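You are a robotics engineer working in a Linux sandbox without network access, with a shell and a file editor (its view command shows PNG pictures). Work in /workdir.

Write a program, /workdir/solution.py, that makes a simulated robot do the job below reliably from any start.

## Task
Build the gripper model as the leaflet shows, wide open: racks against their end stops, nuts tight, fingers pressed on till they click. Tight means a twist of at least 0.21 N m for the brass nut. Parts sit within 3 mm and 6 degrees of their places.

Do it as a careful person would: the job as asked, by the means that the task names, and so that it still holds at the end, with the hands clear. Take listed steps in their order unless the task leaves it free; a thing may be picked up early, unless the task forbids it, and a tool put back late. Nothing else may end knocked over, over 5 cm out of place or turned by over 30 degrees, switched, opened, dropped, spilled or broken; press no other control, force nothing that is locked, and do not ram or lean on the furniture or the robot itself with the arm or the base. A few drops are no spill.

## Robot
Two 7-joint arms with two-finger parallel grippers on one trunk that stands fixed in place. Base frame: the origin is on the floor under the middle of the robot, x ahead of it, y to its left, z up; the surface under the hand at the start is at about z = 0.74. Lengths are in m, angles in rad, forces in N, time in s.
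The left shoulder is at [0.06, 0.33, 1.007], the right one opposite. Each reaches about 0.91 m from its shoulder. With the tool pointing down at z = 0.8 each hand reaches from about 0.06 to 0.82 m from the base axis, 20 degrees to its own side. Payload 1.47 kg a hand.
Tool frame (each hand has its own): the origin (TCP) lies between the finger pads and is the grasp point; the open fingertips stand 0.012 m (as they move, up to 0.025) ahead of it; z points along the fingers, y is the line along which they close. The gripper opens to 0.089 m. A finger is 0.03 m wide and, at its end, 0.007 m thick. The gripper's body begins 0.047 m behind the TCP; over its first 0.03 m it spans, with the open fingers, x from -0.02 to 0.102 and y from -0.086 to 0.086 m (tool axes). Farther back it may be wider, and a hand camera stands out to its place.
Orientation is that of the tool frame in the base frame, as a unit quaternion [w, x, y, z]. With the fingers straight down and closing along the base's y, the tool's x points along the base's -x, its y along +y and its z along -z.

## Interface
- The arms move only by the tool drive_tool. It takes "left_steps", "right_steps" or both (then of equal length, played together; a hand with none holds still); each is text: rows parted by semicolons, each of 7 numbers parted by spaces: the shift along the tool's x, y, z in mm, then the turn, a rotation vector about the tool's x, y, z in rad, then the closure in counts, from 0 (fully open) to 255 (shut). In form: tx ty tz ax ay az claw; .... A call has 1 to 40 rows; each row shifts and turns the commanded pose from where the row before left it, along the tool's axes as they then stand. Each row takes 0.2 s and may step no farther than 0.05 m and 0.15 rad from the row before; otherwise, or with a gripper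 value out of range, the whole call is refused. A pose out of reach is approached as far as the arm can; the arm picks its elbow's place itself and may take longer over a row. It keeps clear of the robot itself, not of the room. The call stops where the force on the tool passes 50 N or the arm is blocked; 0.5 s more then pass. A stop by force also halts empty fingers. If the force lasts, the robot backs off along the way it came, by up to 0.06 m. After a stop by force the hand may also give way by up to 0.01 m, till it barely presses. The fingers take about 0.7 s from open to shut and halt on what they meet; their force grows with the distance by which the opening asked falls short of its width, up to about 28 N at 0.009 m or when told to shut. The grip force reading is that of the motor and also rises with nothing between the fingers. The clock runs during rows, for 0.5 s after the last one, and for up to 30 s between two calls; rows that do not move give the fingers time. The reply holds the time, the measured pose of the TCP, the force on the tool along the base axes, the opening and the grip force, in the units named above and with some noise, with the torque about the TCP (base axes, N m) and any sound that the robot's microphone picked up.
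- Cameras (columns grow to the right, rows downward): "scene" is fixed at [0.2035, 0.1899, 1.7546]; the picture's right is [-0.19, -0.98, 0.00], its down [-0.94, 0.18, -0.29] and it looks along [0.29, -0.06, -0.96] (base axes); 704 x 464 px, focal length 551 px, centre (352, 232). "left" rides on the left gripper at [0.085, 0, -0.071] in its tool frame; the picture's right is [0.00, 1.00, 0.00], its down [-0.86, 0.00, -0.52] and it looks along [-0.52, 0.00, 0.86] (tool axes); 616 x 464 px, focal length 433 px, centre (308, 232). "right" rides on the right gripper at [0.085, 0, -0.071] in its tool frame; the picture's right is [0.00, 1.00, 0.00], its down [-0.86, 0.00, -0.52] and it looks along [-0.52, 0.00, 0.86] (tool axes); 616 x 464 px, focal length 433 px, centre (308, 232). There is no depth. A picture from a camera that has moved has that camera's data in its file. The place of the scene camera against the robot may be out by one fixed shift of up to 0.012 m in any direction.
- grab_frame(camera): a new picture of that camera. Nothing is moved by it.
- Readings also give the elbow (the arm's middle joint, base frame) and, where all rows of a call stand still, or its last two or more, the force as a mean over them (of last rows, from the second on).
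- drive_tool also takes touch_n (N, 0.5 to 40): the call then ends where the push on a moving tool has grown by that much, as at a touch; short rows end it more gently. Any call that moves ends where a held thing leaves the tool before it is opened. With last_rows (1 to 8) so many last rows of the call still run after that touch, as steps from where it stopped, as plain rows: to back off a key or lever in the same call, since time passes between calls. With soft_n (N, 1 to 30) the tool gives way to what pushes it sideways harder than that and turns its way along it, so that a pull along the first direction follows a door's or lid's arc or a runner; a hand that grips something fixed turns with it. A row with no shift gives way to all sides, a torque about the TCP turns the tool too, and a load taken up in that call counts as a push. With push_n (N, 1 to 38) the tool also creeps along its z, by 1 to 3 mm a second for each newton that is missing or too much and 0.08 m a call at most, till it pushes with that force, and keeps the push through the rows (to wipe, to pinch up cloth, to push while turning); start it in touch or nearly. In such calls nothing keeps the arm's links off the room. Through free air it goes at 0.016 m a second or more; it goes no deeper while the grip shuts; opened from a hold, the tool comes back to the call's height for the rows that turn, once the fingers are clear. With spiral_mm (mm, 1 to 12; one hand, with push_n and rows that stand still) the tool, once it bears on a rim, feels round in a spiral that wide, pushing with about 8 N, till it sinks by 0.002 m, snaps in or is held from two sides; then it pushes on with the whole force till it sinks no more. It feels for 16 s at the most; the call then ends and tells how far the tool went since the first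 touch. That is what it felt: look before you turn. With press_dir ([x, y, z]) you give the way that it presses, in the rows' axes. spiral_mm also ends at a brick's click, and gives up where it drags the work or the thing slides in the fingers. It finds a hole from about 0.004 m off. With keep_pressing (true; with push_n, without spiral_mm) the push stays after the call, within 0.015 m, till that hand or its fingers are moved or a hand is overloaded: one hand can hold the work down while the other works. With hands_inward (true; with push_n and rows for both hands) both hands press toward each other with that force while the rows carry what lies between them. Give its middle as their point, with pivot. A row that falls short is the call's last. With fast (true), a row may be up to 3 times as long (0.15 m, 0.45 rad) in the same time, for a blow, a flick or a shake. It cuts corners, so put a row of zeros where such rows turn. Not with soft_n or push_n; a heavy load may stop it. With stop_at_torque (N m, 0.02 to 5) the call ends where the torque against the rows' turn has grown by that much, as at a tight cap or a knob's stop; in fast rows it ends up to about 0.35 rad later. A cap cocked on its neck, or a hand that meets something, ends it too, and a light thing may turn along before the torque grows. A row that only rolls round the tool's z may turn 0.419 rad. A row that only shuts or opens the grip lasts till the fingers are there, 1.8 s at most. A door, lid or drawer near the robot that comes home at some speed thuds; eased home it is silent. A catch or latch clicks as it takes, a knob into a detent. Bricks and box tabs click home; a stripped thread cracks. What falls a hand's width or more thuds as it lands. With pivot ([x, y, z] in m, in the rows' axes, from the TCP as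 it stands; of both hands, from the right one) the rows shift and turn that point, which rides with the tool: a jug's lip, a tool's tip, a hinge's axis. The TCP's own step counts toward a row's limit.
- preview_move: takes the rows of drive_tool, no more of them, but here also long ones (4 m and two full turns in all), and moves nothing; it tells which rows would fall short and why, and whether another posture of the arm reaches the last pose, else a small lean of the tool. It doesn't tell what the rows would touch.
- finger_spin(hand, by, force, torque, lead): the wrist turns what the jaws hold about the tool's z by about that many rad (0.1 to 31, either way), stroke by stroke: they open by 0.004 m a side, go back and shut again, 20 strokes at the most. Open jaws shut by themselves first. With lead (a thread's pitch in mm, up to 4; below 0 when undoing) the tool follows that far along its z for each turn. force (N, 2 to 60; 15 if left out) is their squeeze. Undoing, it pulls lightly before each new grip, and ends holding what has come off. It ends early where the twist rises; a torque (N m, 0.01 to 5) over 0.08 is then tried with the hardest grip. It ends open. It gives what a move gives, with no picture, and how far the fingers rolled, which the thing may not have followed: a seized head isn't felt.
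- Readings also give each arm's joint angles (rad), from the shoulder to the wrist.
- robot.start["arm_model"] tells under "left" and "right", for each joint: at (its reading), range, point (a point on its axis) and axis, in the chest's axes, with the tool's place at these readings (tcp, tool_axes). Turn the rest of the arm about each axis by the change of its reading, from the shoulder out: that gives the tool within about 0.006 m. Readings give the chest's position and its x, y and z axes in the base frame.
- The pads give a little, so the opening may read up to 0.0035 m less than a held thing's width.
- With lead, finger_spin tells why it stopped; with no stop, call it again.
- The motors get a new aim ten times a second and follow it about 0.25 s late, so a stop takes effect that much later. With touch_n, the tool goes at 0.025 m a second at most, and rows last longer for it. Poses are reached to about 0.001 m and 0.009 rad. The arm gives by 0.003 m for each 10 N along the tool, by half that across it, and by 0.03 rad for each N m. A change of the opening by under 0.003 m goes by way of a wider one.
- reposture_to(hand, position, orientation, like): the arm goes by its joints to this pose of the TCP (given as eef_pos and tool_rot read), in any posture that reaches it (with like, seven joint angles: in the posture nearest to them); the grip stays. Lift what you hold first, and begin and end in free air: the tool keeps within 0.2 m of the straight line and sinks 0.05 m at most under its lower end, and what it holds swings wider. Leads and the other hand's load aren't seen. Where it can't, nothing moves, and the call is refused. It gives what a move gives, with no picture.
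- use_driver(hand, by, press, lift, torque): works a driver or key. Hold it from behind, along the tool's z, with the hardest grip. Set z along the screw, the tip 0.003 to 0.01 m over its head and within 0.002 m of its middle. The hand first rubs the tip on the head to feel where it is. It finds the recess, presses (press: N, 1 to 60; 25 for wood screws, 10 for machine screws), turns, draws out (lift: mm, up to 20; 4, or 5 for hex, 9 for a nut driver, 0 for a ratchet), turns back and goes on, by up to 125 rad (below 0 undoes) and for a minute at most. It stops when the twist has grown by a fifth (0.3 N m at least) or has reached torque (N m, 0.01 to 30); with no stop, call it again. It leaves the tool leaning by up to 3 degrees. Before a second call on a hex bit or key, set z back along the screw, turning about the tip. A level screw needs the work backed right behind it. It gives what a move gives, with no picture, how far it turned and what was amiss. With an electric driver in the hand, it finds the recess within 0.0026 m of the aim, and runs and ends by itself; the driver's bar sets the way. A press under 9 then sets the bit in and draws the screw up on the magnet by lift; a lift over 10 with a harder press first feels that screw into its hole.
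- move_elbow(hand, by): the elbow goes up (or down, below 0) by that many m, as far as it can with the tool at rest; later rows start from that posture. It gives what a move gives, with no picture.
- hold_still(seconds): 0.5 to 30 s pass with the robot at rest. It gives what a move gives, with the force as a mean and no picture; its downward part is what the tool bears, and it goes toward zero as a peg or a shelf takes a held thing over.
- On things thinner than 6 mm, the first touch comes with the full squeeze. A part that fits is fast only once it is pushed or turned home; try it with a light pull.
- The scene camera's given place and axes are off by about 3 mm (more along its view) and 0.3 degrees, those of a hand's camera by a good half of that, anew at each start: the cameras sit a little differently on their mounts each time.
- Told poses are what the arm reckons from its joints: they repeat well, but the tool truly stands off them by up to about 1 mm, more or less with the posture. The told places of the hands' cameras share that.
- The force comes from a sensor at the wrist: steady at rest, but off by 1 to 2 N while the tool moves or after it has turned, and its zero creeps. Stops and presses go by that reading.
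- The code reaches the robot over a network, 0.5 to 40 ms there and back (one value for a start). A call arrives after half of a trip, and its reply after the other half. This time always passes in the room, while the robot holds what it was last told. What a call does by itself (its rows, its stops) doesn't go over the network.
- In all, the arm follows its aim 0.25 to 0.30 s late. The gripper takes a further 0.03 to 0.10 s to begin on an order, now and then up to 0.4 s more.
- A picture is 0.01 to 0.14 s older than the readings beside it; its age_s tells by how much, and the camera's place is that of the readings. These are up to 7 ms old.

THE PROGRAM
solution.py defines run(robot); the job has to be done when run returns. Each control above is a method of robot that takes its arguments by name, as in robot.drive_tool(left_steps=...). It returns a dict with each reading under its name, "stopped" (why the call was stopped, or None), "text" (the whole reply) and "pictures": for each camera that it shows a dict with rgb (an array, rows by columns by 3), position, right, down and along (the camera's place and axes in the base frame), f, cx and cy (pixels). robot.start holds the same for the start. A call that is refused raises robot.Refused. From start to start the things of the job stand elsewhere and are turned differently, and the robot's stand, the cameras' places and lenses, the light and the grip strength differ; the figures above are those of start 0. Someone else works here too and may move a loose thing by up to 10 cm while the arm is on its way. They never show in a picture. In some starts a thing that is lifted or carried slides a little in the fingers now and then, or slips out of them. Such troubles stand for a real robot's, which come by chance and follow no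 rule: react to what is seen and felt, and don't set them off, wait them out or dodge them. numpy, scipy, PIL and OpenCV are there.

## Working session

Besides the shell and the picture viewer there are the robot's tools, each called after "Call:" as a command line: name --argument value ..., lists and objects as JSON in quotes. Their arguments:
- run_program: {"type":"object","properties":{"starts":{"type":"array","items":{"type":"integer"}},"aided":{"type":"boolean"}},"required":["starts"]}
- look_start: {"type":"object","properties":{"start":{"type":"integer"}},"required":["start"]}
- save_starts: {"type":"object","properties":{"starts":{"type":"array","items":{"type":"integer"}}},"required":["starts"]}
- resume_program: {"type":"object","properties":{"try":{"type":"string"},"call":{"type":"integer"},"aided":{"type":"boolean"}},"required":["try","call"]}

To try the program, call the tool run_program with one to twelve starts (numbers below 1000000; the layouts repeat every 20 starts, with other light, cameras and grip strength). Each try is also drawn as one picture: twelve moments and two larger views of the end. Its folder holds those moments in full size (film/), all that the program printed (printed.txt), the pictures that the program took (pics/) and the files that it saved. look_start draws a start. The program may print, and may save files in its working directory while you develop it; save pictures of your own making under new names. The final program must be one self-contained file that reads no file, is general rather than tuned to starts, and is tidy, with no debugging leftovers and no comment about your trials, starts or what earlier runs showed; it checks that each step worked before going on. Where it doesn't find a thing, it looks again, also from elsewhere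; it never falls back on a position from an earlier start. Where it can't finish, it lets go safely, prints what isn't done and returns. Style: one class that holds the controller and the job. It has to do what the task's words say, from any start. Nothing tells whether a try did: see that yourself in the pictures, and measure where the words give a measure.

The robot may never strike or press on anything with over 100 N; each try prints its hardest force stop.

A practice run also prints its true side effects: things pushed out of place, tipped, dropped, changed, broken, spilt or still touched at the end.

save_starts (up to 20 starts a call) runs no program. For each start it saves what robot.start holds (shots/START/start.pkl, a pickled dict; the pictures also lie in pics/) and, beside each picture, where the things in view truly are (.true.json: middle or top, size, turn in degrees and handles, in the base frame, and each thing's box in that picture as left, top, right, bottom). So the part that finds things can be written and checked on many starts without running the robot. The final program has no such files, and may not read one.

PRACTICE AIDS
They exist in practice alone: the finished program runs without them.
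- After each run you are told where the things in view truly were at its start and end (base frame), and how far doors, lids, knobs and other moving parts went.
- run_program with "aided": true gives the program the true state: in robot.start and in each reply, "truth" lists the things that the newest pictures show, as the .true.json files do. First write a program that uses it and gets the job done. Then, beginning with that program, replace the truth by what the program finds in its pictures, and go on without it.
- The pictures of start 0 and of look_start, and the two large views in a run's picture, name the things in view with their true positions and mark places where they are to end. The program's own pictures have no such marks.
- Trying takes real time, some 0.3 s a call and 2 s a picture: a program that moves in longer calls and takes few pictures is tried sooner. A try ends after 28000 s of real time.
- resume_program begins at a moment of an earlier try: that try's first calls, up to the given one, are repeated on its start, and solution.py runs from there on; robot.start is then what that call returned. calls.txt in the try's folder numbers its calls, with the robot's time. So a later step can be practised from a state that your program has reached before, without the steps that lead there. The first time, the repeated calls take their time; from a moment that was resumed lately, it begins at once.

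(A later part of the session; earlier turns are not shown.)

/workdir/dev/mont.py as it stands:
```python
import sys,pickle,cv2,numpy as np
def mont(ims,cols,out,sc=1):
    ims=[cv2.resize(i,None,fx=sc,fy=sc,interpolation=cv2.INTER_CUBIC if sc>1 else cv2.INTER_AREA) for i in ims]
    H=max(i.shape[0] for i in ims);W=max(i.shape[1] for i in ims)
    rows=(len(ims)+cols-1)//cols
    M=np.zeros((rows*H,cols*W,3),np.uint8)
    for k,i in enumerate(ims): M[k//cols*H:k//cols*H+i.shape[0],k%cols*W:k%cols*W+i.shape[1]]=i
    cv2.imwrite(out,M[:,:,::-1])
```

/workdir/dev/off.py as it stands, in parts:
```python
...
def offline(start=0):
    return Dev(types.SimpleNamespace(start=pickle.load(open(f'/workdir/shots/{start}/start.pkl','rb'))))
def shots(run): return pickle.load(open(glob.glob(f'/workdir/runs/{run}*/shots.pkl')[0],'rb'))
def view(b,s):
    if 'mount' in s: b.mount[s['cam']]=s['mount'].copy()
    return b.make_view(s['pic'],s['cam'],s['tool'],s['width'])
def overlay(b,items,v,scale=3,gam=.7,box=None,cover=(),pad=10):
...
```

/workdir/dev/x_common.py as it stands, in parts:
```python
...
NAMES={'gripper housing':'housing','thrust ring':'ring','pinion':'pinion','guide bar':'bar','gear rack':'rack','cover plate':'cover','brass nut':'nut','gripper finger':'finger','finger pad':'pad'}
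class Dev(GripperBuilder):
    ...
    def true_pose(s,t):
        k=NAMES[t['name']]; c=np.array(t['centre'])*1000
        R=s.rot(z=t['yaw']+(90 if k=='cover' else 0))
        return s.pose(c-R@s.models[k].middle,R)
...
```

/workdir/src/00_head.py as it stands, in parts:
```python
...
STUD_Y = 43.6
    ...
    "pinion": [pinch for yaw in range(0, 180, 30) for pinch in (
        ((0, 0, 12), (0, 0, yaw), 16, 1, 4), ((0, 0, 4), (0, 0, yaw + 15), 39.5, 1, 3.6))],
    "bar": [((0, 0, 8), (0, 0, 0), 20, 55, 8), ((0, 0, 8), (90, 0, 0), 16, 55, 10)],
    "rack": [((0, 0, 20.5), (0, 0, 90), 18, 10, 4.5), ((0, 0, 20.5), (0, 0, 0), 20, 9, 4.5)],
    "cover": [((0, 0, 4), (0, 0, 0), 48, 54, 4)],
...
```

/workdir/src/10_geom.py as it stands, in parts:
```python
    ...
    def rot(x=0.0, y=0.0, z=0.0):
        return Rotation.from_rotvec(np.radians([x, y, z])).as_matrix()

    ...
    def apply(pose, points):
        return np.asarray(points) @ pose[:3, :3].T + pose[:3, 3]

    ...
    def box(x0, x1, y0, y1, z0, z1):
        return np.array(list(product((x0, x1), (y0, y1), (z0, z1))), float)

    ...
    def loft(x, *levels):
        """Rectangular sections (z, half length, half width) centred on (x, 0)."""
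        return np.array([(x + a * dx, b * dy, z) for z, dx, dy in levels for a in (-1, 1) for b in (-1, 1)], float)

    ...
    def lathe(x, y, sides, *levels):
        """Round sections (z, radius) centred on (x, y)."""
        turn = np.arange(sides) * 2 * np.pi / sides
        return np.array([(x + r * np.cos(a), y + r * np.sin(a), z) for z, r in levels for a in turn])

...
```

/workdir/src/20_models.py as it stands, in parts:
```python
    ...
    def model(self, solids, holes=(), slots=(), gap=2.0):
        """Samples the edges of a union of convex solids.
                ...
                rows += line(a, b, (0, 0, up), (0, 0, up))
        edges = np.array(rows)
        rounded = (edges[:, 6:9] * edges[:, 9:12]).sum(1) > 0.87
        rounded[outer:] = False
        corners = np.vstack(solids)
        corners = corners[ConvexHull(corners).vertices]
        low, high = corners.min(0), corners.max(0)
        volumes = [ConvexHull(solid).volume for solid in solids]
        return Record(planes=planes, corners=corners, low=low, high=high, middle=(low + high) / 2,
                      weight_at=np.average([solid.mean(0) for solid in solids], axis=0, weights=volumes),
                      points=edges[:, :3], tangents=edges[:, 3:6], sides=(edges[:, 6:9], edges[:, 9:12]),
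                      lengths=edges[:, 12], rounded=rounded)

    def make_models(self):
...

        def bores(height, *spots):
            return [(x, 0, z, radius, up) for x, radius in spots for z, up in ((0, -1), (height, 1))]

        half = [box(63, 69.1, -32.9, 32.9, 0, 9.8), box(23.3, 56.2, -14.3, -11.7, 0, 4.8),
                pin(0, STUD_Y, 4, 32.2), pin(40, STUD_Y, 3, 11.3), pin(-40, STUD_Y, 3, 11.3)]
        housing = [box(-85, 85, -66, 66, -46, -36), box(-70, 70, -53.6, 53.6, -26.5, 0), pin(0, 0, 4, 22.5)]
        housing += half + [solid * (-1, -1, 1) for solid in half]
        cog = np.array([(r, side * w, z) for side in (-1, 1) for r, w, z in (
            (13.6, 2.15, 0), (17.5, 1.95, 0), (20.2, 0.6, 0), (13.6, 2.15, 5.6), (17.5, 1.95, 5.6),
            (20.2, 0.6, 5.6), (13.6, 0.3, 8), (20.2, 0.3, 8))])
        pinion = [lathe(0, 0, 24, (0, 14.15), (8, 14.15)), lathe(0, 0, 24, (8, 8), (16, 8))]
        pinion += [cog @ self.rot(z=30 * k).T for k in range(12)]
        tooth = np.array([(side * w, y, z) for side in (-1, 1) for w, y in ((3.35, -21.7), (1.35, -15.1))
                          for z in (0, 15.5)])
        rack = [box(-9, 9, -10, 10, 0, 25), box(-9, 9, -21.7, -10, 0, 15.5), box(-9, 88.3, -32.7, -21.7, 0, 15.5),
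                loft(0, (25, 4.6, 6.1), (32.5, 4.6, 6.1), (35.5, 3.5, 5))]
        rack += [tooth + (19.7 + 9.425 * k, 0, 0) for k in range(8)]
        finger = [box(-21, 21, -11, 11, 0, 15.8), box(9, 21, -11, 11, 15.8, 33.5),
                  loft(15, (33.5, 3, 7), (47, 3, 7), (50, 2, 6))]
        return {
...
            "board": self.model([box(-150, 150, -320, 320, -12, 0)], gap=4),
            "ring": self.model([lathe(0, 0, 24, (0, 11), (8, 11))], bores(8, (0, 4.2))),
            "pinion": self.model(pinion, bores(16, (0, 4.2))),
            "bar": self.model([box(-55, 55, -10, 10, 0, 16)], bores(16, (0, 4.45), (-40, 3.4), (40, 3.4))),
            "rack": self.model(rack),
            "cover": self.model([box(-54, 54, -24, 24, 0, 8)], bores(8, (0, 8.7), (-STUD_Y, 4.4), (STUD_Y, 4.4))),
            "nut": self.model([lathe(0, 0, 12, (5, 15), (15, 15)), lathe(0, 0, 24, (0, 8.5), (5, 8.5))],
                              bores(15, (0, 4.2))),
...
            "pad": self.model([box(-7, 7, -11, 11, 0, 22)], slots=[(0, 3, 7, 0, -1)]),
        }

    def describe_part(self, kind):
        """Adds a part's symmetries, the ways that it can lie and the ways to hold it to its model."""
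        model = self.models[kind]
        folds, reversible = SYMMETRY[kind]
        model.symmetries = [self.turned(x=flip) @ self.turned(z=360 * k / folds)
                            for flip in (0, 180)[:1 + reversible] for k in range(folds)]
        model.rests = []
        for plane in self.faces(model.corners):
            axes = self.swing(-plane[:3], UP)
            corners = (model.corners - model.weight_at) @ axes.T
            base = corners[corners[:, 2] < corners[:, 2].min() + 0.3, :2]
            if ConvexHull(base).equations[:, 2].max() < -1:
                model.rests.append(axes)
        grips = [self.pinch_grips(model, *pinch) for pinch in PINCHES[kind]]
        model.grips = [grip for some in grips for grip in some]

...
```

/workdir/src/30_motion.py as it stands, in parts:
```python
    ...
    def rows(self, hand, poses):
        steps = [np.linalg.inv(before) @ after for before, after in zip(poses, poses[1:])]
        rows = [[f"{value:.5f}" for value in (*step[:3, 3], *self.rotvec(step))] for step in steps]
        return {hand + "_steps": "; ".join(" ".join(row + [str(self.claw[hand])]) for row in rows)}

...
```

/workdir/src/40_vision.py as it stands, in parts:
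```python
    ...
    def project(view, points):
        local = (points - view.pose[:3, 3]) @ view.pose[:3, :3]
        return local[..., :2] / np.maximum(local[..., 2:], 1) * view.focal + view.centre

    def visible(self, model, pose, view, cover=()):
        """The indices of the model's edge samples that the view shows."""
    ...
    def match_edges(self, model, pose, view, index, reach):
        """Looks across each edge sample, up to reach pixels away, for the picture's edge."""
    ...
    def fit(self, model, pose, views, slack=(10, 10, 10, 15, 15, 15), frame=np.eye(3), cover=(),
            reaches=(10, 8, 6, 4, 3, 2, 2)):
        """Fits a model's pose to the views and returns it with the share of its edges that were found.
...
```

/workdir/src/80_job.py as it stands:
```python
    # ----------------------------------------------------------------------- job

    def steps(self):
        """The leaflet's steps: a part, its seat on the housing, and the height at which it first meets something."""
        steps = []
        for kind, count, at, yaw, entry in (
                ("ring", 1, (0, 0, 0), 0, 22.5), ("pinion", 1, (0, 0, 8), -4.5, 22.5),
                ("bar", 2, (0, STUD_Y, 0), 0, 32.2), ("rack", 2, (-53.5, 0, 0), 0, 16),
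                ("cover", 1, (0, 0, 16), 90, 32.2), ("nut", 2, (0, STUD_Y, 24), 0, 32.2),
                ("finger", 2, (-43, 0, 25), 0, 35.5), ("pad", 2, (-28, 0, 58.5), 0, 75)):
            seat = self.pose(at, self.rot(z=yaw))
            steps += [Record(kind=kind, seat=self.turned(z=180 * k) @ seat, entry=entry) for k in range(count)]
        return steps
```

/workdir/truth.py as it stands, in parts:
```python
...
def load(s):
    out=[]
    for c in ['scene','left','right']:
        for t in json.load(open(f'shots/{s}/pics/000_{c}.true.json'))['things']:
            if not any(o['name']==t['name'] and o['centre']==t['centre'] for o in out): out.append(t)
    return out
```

```bash
cd /workdir
cat > dev/m7.py <<'EOF'
from off import *
b=offline(); S=shots('014'); box,loft,lathe=b.box,b.loft,b.lathe; out=[]
def rack(d):
    tooth=np.array([(s*w,y,z) for s in(-1,1) for w,y in((d['w0'],d['y1']),(d['w1'],d['y2'])) for z in(0,d['h'])])
    s=[box(-d['bx'],d['bx'],-d['by'],d['by'],0,d['bh']),box(-d['bx'],d['bx'],d['y1'],-d['by'],0,d['h']),box(-d['bx'],d['L'],d['y0'],d['y1'],0,d['h']),
       loft(0,(d['bh'],d['px'],d['py']),(d['p1'],d['px'],d['py']),(d['ph'],d['qx'],d['qy']))]
    return b.model(s+[tooth+(d['t0']+9.425*k,0,0) for k in range(8)])
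dr=dict(bx=9,by=10,bh=25.6,y1=-21.7,y0=-32.7,h=15.6,L=88.3,px=4.6,py=6.1,p1=33,ph=35.5,qx=3.5,qy=5,t0=19.7,w0=3.35,w1=1.35,y2=-15.1)
def finger(d): return b.model([box(-d['a'],d['a'],-d['w'],d['w'],0,d['h']),box(d['x2'],d['a'],-d['w'],d['w'],d['h'],d['h2']),loft(d['tx'],(d['h2'],d['px'],d['py']),(d['h3'],d['px'],d['py']),(d['H'],d['qx'],d['qy']))])
df=dict(a=21,w=11,h=16,x2=9,h2=34,px=3,py=7,h3=47.5,qx=2,qy=6,H=50,tx=15)
def pinion(d):
    cog=np.array([(r,s*w,z) for s in(-1,1) for r,w,z in((13.6,d['w0'],0),(17.5,d['w1'],0),(d['R'],d['w2'],0),(13.6,d['w0'],d['h1']),(17.5,d['w1'],d['h1']),(d['R'],d['w2'],d['h1']),(13.6,d['w3'],8),(d['R2'],min(d['w3'],d['w2']),8))])
    return b.model([lathe(0,0,24,(0,d['r']),(d['h'],d['r'])),lathe(0,0,24,(d['h'],d['hr']),(d['H'],d['hr']))]+[cog@b.rot(z=30*k).T for k in range(12)],[(0,0,d['H'],d['hole'],1)])
dp=dict(r=14.2,h=8,hr=8,w0=2.15,w1=2,w2=.7,w3=.4,R=20.5,R2=20.3,h1=5.6,hole=4.2,H=16)
nut=lambda d:b.model([lathe(0,0,12,(5,d['R']),(d['h'],d['R'])),lathe(0,0,24,(0,8.5),(5,8.5))],[(0,0,d['h'],d['hole'],1)])
ring=lambda d:b.model([lathe(0,0,24,(0,d['r']),(d['h'],d['r']))],[(0,0,d['h'],d['hole'],1)])
pad=lambda d:b.model([box(-d['a'],d['a'],-d['b'],d['b'],0,d['h'])])
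bar=lambda d:b.model([box(-d['a'],d['a'],-d['b'],d['b'],0,d['h'])],[(0,0,d['h'],d['r0'],1),(d['X'],0,d['h'],d['r1'],1),(-d['X'],0,d['h'],d['r1'],1)])
def groups(k):
    G=[]
    for i,s in enumerate(S):
        if s['tag']=='pre '+k:
            V=[view(b,x) for x in S[i-2:i+1]]
            ts=[t for t in S[i-1]['truth'] if NAMES.get(t['name'])==k]
            t=min(ts,key=lambda t:np.linalg.norm(np.array(t['centre'][:2])*1000-s['tool'][:2,3]))
            G.append([b.true_pose(t),V])
    return G
for k,make,d in (('rack',rack,dr),('finger',finger,df),('pinion',pinion,dp),('nut',nut,dict(R=15,h=15,hole=4.2)),('ring',ring,dict(r=11,h=8,hole=4.2)),('pad',pad,dict(a=7,b=11,h=22)),('bar',bar,dict(a=55,b=10,h=16,r0=4.45,r1=3.4,X=40)),('cover',bar,dict(a=54,b=24,h=8,r0=8.7,r1=4.4,X=43.6))):
    if k not in sys.argv: continue
    G=groups(k); P=[[g[0]]*3 for g in G]
    for r in range(3):
        m=make(d)
        P=[[b.fit(m,T,[v],(2,2,.1,.1,.1,2),reaches=(5,3,2,2))[0] for T,v in zip(p,g[1])] for p,g in zip(P,G)]
        for n in d:
            xs=np.arange(-2,3)*(0.4 if r<1 else 0.2); ys=[]
            for x in xs:
                m=make({**d,n:d[n]+x}); ys.append(sum(b.match_edges(m,T,v,b.visible(m,T,v),2).hit for p,g in zip(P,G) for T,v in zip(p,g[1])))
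            ys=np.array(ys); w=np.exp((ys-ys.max())/(0.15*(ys.max()-ys.min())+2)); d[n]=float(round(d[n]+(w*xs).sum()/w.sum(),2))
    print(k,d,flush=True)
    out+=[overlay(b,[(make(d),P[0][i])],G[0][1][i],3 if k=='rack' else 4)[:520,:620] for i in(1,2)]
mont(out[:6],3,f'/workdir/v/{sys.argv[1]}.png')
EOF
cd dev; export OMP_NUM_THREADS=1; (python3 m7.py a rack finger pad &  python3 m7.py b pinion nut ring bar cover; wait)
```

```text
pinion {'r': 14.49, 'h': 8.06, 'hr': 8.12, 'w0': 1.9, 'w1': 2.43, 'w2': 0.92, 'w3': 0.32, 'R': 20.93, 'R2': 20.42, 'h1': 5.59, 'hole': 4.33, 'H': 16.22}
nut {'R': 15.16, 'h': 15.24, 'hole': 4.39}
ring {'r': 11.14, 'h': 8.1, 'hole': 4.42}
rack {'bx': 8.86, 'by': 9.92, 'bh': 25.33, 'y1': -22.02, 'y0': -32.69, 'h': 15.74, 'L': 88.54, 'px': 4.6, 'py': 5.97, 'p1': 34.11, 'ph': 35.47, 'qx': 3.16, 'qy': 4.69, 't0': 20.02, 'w0': 3.46, 'w1': 1.23, 'y2': -14.98}
bar {'a': 55.15, 'b': 10.03, 'h': 16.3, 'r0': 4.73, 'r1': 3.67, 'X': 40.14}
cover {'a': 54.03, 'b': 23.97, 'h': 7.96, 'r0': 8.87, 'r1': 4.78, 'X': 43.54}
finger {'a': 21.07, 'w': 11.07, 'h': 15.93, 'x2': 9.15, 'h2': 34.02, 'px': 3.13, 'py': 7.06, 'h3': 48.64, 'qx': 1.88, 'qy': 5.74, 'H': 50.24, 'tx': 15.13}
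pad {'a': 6.9, 'b': 10.86, 'h': 21.84}
```

View /workdir/v/a.png

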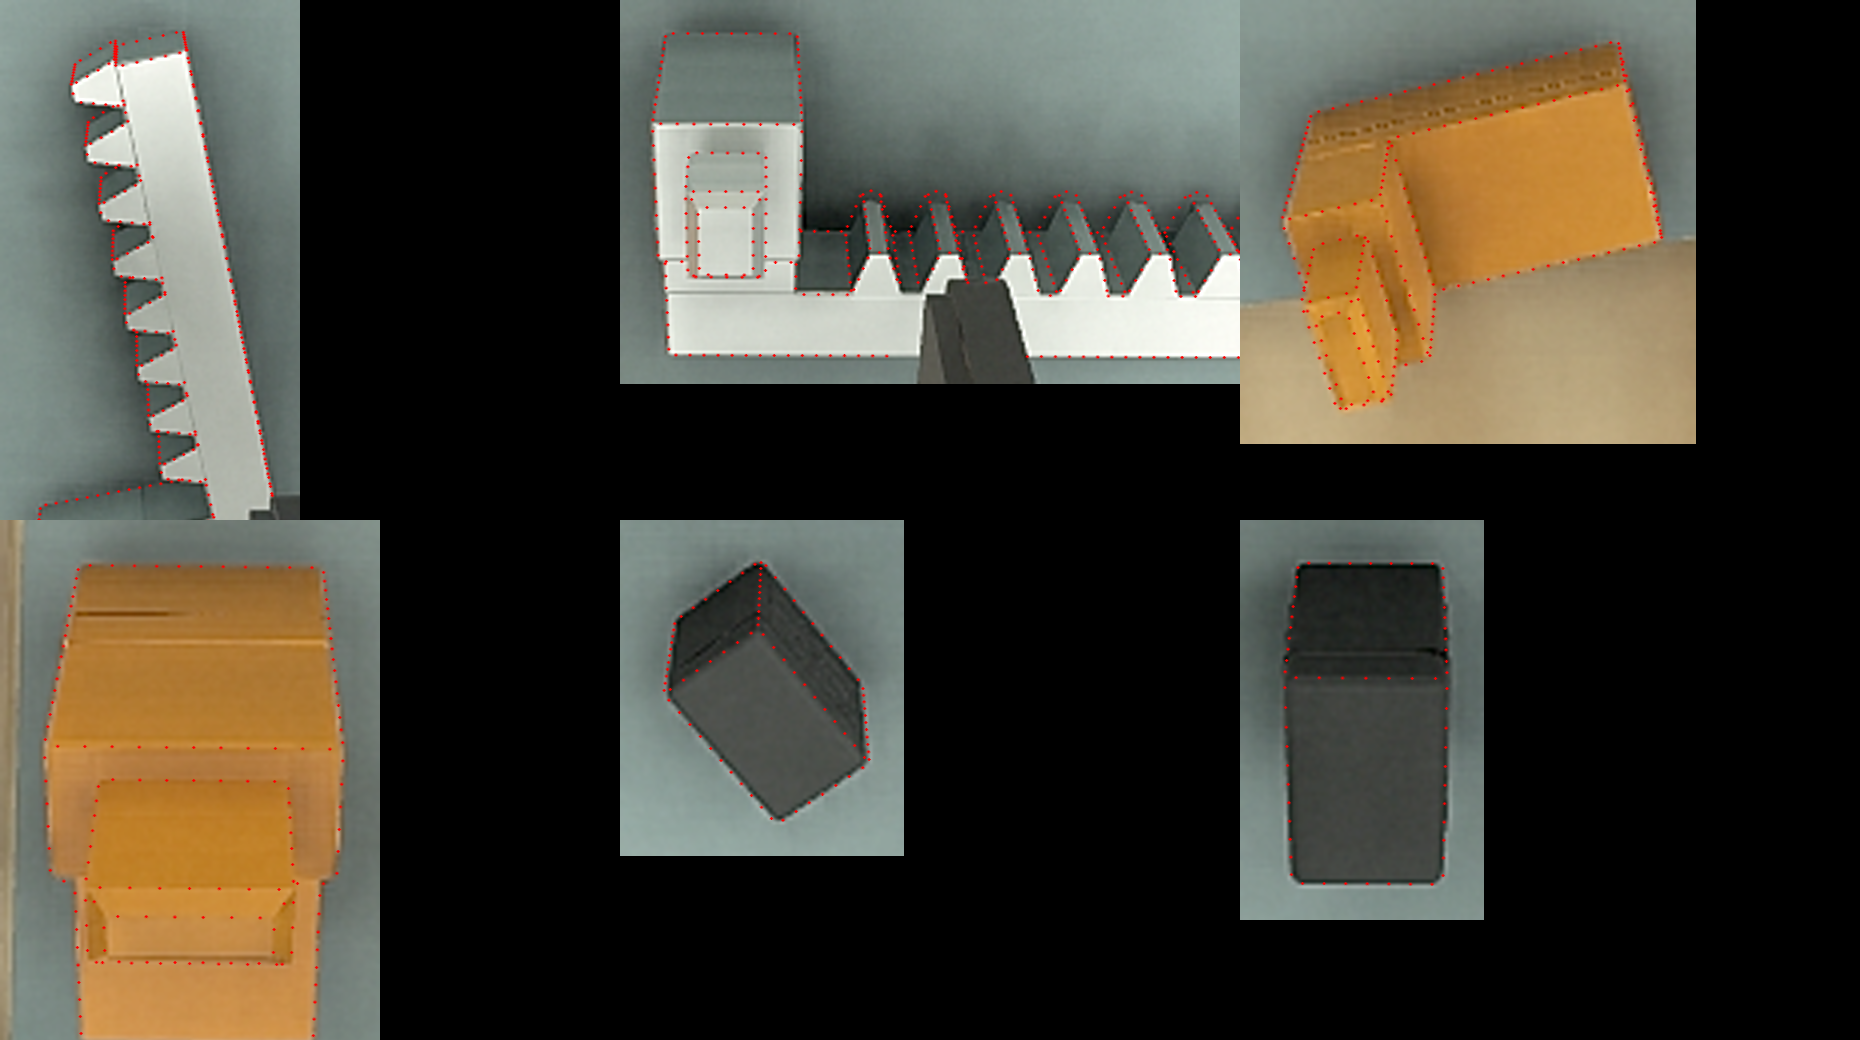

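```bash
cd /workdir; python3 - <<'EOF'
p='/workdir/src/20_models.py'; s=open(p).read()
i=s.index("        cog = "); j=s.index("    def describe_part")
s=s[:i]+'''        cog = np.array([(r, side * w, z) for side in (-1, 1) for r, w, z in (
            (13.6, 2.1, 0), (17.5, 2.3, 0), (20.85, 0.85, 0), (13.6, 2.1, 5.6), (17.5, 2.3, 5.6),
            (20.85, 0.85, 5.6), (13.6, 0.3, 8), (20.4, 0.3, 8))])
        pinion = [lathe(0, 0, 24, (0, 14.4), (8, 14.4)), lathe(0, 0, 24, (8, 8.1), (16.1, 8.1))]
        pinion += [cog @ self.rot(z=30 * k).T for k in range(12)]
        tooth = np.array([(side * w, y, z) for side in (-1, 1) for w, y in ((3.45, -22), (1.25, -15))
                          for z in (2, 15.8)])
        rack = [box(-8.9, 8.9, -10, 10, 0, 25.6), box(-8.9, 8.9, -22, -10, 0, 15.8), box(-8.9, 88.5, -32.7, -22, 0, 15.8),
                loft(0, (25.6, 4.6, 6), (34, 4.6, 6), (35.6, 3.2, 4.7))]
        rack += [tooth + (19.9 + 9.425 * k, 0, 0) for k in range(8)]
        finger = [box(-21, 21, -11, 11, 0, 16), box(9, 21, -11, 11, 16, 34),
                  loft(15, (34, 3, 7), (48.6, 3, 7), (50.1, 1.9, 5.8))]
        nut = [lathe(0, 0, 12, (5, 15.1), (15.1, 15.1)), lathe(0, 0, 24, (0, 8.6), (5, 8.6))]
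        return {
            "housing": self.model(housing, [(x, 0, -35.3, 4.2, 1) for x in (-77, 77)], gap=3),
            "board": self.model([box(-150, 150, -320, 320, -12, 0)], gap=4),
            "ring": self.model([lathe(0, 0, 24, (0, 11.1), (8, 11.1))], bores(8, (0, 4.4))),
            "pinion": self.model(pinion, bores(16.1, (0, 4.3))),
            "bar": self.model([box(-55.1, 55.1, -10, 10, 0, 16.1)], bores(16.1, (0, 4.7), (-40, 3.6), (40, 3.6))),
            "rack": self.model(rack),
            "cover": self.model([box(-54, 54, -24, 24, 0, 8)], bores(8, (0, 8.8), (-STUD_Y, 4.7), (STUD_Y, 4.7))),
            "nut": self.model(nut, bores(15.1, (0, 4.4))),
            "finger": self.model(finger, slots=[(-11, 4.75, 6.25, 0, -1)]),
            "pad": self.model([box(-6.9, 6.9, -10.9, 10.9, 0, 21.9)], slots=[(0, 3, 7.1, 0, -1)]),
        }

'''+s[j:]
s=s.replace("return Record(planes=planes, corners","return Record(solids=solids, planes=planes, corners")
open(p,'w').write(s)
p='/workdir/src/00_head.py'; s=open(p).read()
s=s.replace("39.5, 1, 3.6","40.4, 1, 3.6").replace("(0, 0, 20.5), (0, 0, 90), 18, 10, 4.5), ((0, 0, 20.5), (0, 0, 0), 20, 9, 4.5)","(0, 0, 21), (0, 0, 90), 18, 10, 5), ((0, 0, 21), (0, 0, 0), 20, 9, 5)")
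open(p,'w').write(s)
p='/workdir/src/80_job.py'; s=open(p).read()
s=s.replace("(-43, 0, 25), 0, 35.5","(-43, 0, 26), 0, 35.6").replace("(-28, 0, 58.5), 0, 75","(-28, 0, 60), 0, 76")
open(p,'w').write(s)
EOF
cat >> dev/off.py <<'EOF'
def survey(start):
    f=sorted(glob.glob(f'/workdir/runs/00[789]_start{start}/shots.pkl'))[-1]; return pickle.load(open(f,'rb'))
EOF
cat > dev/c1.py <<'EOF'
from off import *
b=offline(); rows={}; 
for st in range(20,40):
    D=survey(st); B=[t for t in D['things'] if 'board' in t['name']][0]['centre']
    for s in D['shots']:
        if s['tag']!='survey': continue
        v=view(b,s); im=cv2.GaussianBlur(v.rgb.astype(np.float32),(0,0),1)
        def col(P):
            uv=np.round(b.project(v,np.array(P))).astype(int); ok=(uv>8).all(1)&(uv<(608,400)).all(1)
            return im[uv[ok,1],uv[ok,0]]
        g=np.array([(B[0]*1000+x,B[1]*1000+y,752) for x in range(-140,141,10) for y in range(-310,311,10)]); c=col(g)
        c=c[(c[:,1]>c[:,0]*1.05)]; bc=np.median(c,0)
        rows.setdefault('board',[]).append(np.r_[bc])
        tb=col([(B[0]*1000-170,B[1]*1000+y,740) for y in range(-400,400,5)]+[(B[0]*1000+160,B[1]*1000+y,740) for y in range(-400,400,5)])
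        def feat(c): l=np.log((c+6)/(bc+6)); return [l.mean(),l[0]-l[2],l[1]-(l[0]+l[2])/2]
        rows.setdefault('table',[]).append(feat(np.median(tb,0)))
        for t in D['things']:
            if t['name'] not in NAMES or t['tilt']>5: continue
            k=NAMES[t['name']]; T=b.true_pose(t)
            P={'housing':[(x,y,0) for x in(-40,40) for y in(-25,25)],'ring':[(7.5,0,8),(0,7.5,8),(-7.5,0,8),(0,-7.5,8)],'pinion':[(12,0,8),(0,12,8),(-12,0,8),(0,-12,8),(6,0,16)],'bar':[(x,0,16) for x in(-25,-15,15,25)],'rack':[(x,-27,16) for x in(0,20,40,60)],'cover':[(x,y,8) for x in(-25,25) for y in(-10,10)],'nut':[(10,0,15),(0,10,15),(-10,0,15),(0,-10,15)],'finger':[(-10,0,16),(-14,4,16),(-14,-4,16)],'pad':[(0,0,22),(0,3,22),(0,-3,22)]}[k]
            c=col(b.apply(T,P))
            if len(c)==len(P): rows.setdefault(k,[]).append(feat(np.median(c,0)))
for k,r in rows.items():
    r=np.array(r); print(k,len(r),*[np.percentile(r[:,i],[0,5,50,95,100]) for i in range(3)])
ims=[]
for st in (21,22,35,38):
    D=survey(st); ims+=[D['shots'][i]['pic']['rgb'] for i in (2,1,4,5)]
mont(ims,4,'/workdir/v/a.png',.78)
EOF
cd dev; python3 c1.py
```

```text
board 80 [ 98.44 105.27 132.35 154.54 177.65] [120.58 130.78 157.54 178.26 196.53] [114.22 125.86 153.51 177.79 185.75]
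table 80 [-0.26 -0.05  0.02  0.13  0.17] [0.52 0.56 0.61 0.64 0.66] [-0.02 -0.01  0.    0.01  0.02]
ring 21 [-1.27 -1.22  0.38  0.5   0.58] [0.12 0.12 0.17 0.29 0.33] [-0.12 -0.11 -0.06 -0.02 -0.02]
cover 46 [-0.45 -0.36 -0.22 -0.04 -0.02] [-0.83 -0.8  -0.59 -0.45 -0.38] [-0.15 -0.14 -0.12 -0.1  -0.08]
rack 80 [0.19 0.28 0.45 0.6  0.69] [0.03 0.06 0.16 0.27 0.3 ] [-0.12 -0.11 -0.08 -0.04 -0.03]
bar 74 [-0.05  0.4   0.48  0.54  0.6 ] [0.09 0.13 0.19 0.23 0.3 ] [-0.12 -0.1  -0.06 -0.05 -0.03]
finger 70 [-1.17 -0.29 -0.09  0.02  0.05] [0.16 0.92 1.39 1.86 1.92] [-0.04  0.07  0.15  0.28  0.34]
pinion 31 [-1.24 -1.06 -0.19 -0.06  0.02] [0.16 0.21 1.33 1.69 1.75] [-0.04 -0.02  0.35  0.53  0.55]
pad 70 [-1.22 -1.01 -0.83 -0.72 -0.69] [0.11 0.12 0.14 0.17 0.21] [-0.06 -0.05 -0.03 -0.02 -0.01]
housing 38 [-0.87 -0.81 -0.68 -0.49 -0.48] [0.12 0.12 0.14 0.17 0.19] [-0.06 -0.06 -0.05 -0.04 -0.04]
nut 33 [-1.33 -1.18 -0.15  0.29  0.43] [0.18 0.19 1.34 1.44 1.47] [-0.05 -0.04  0.32  0.36  0.37]
```

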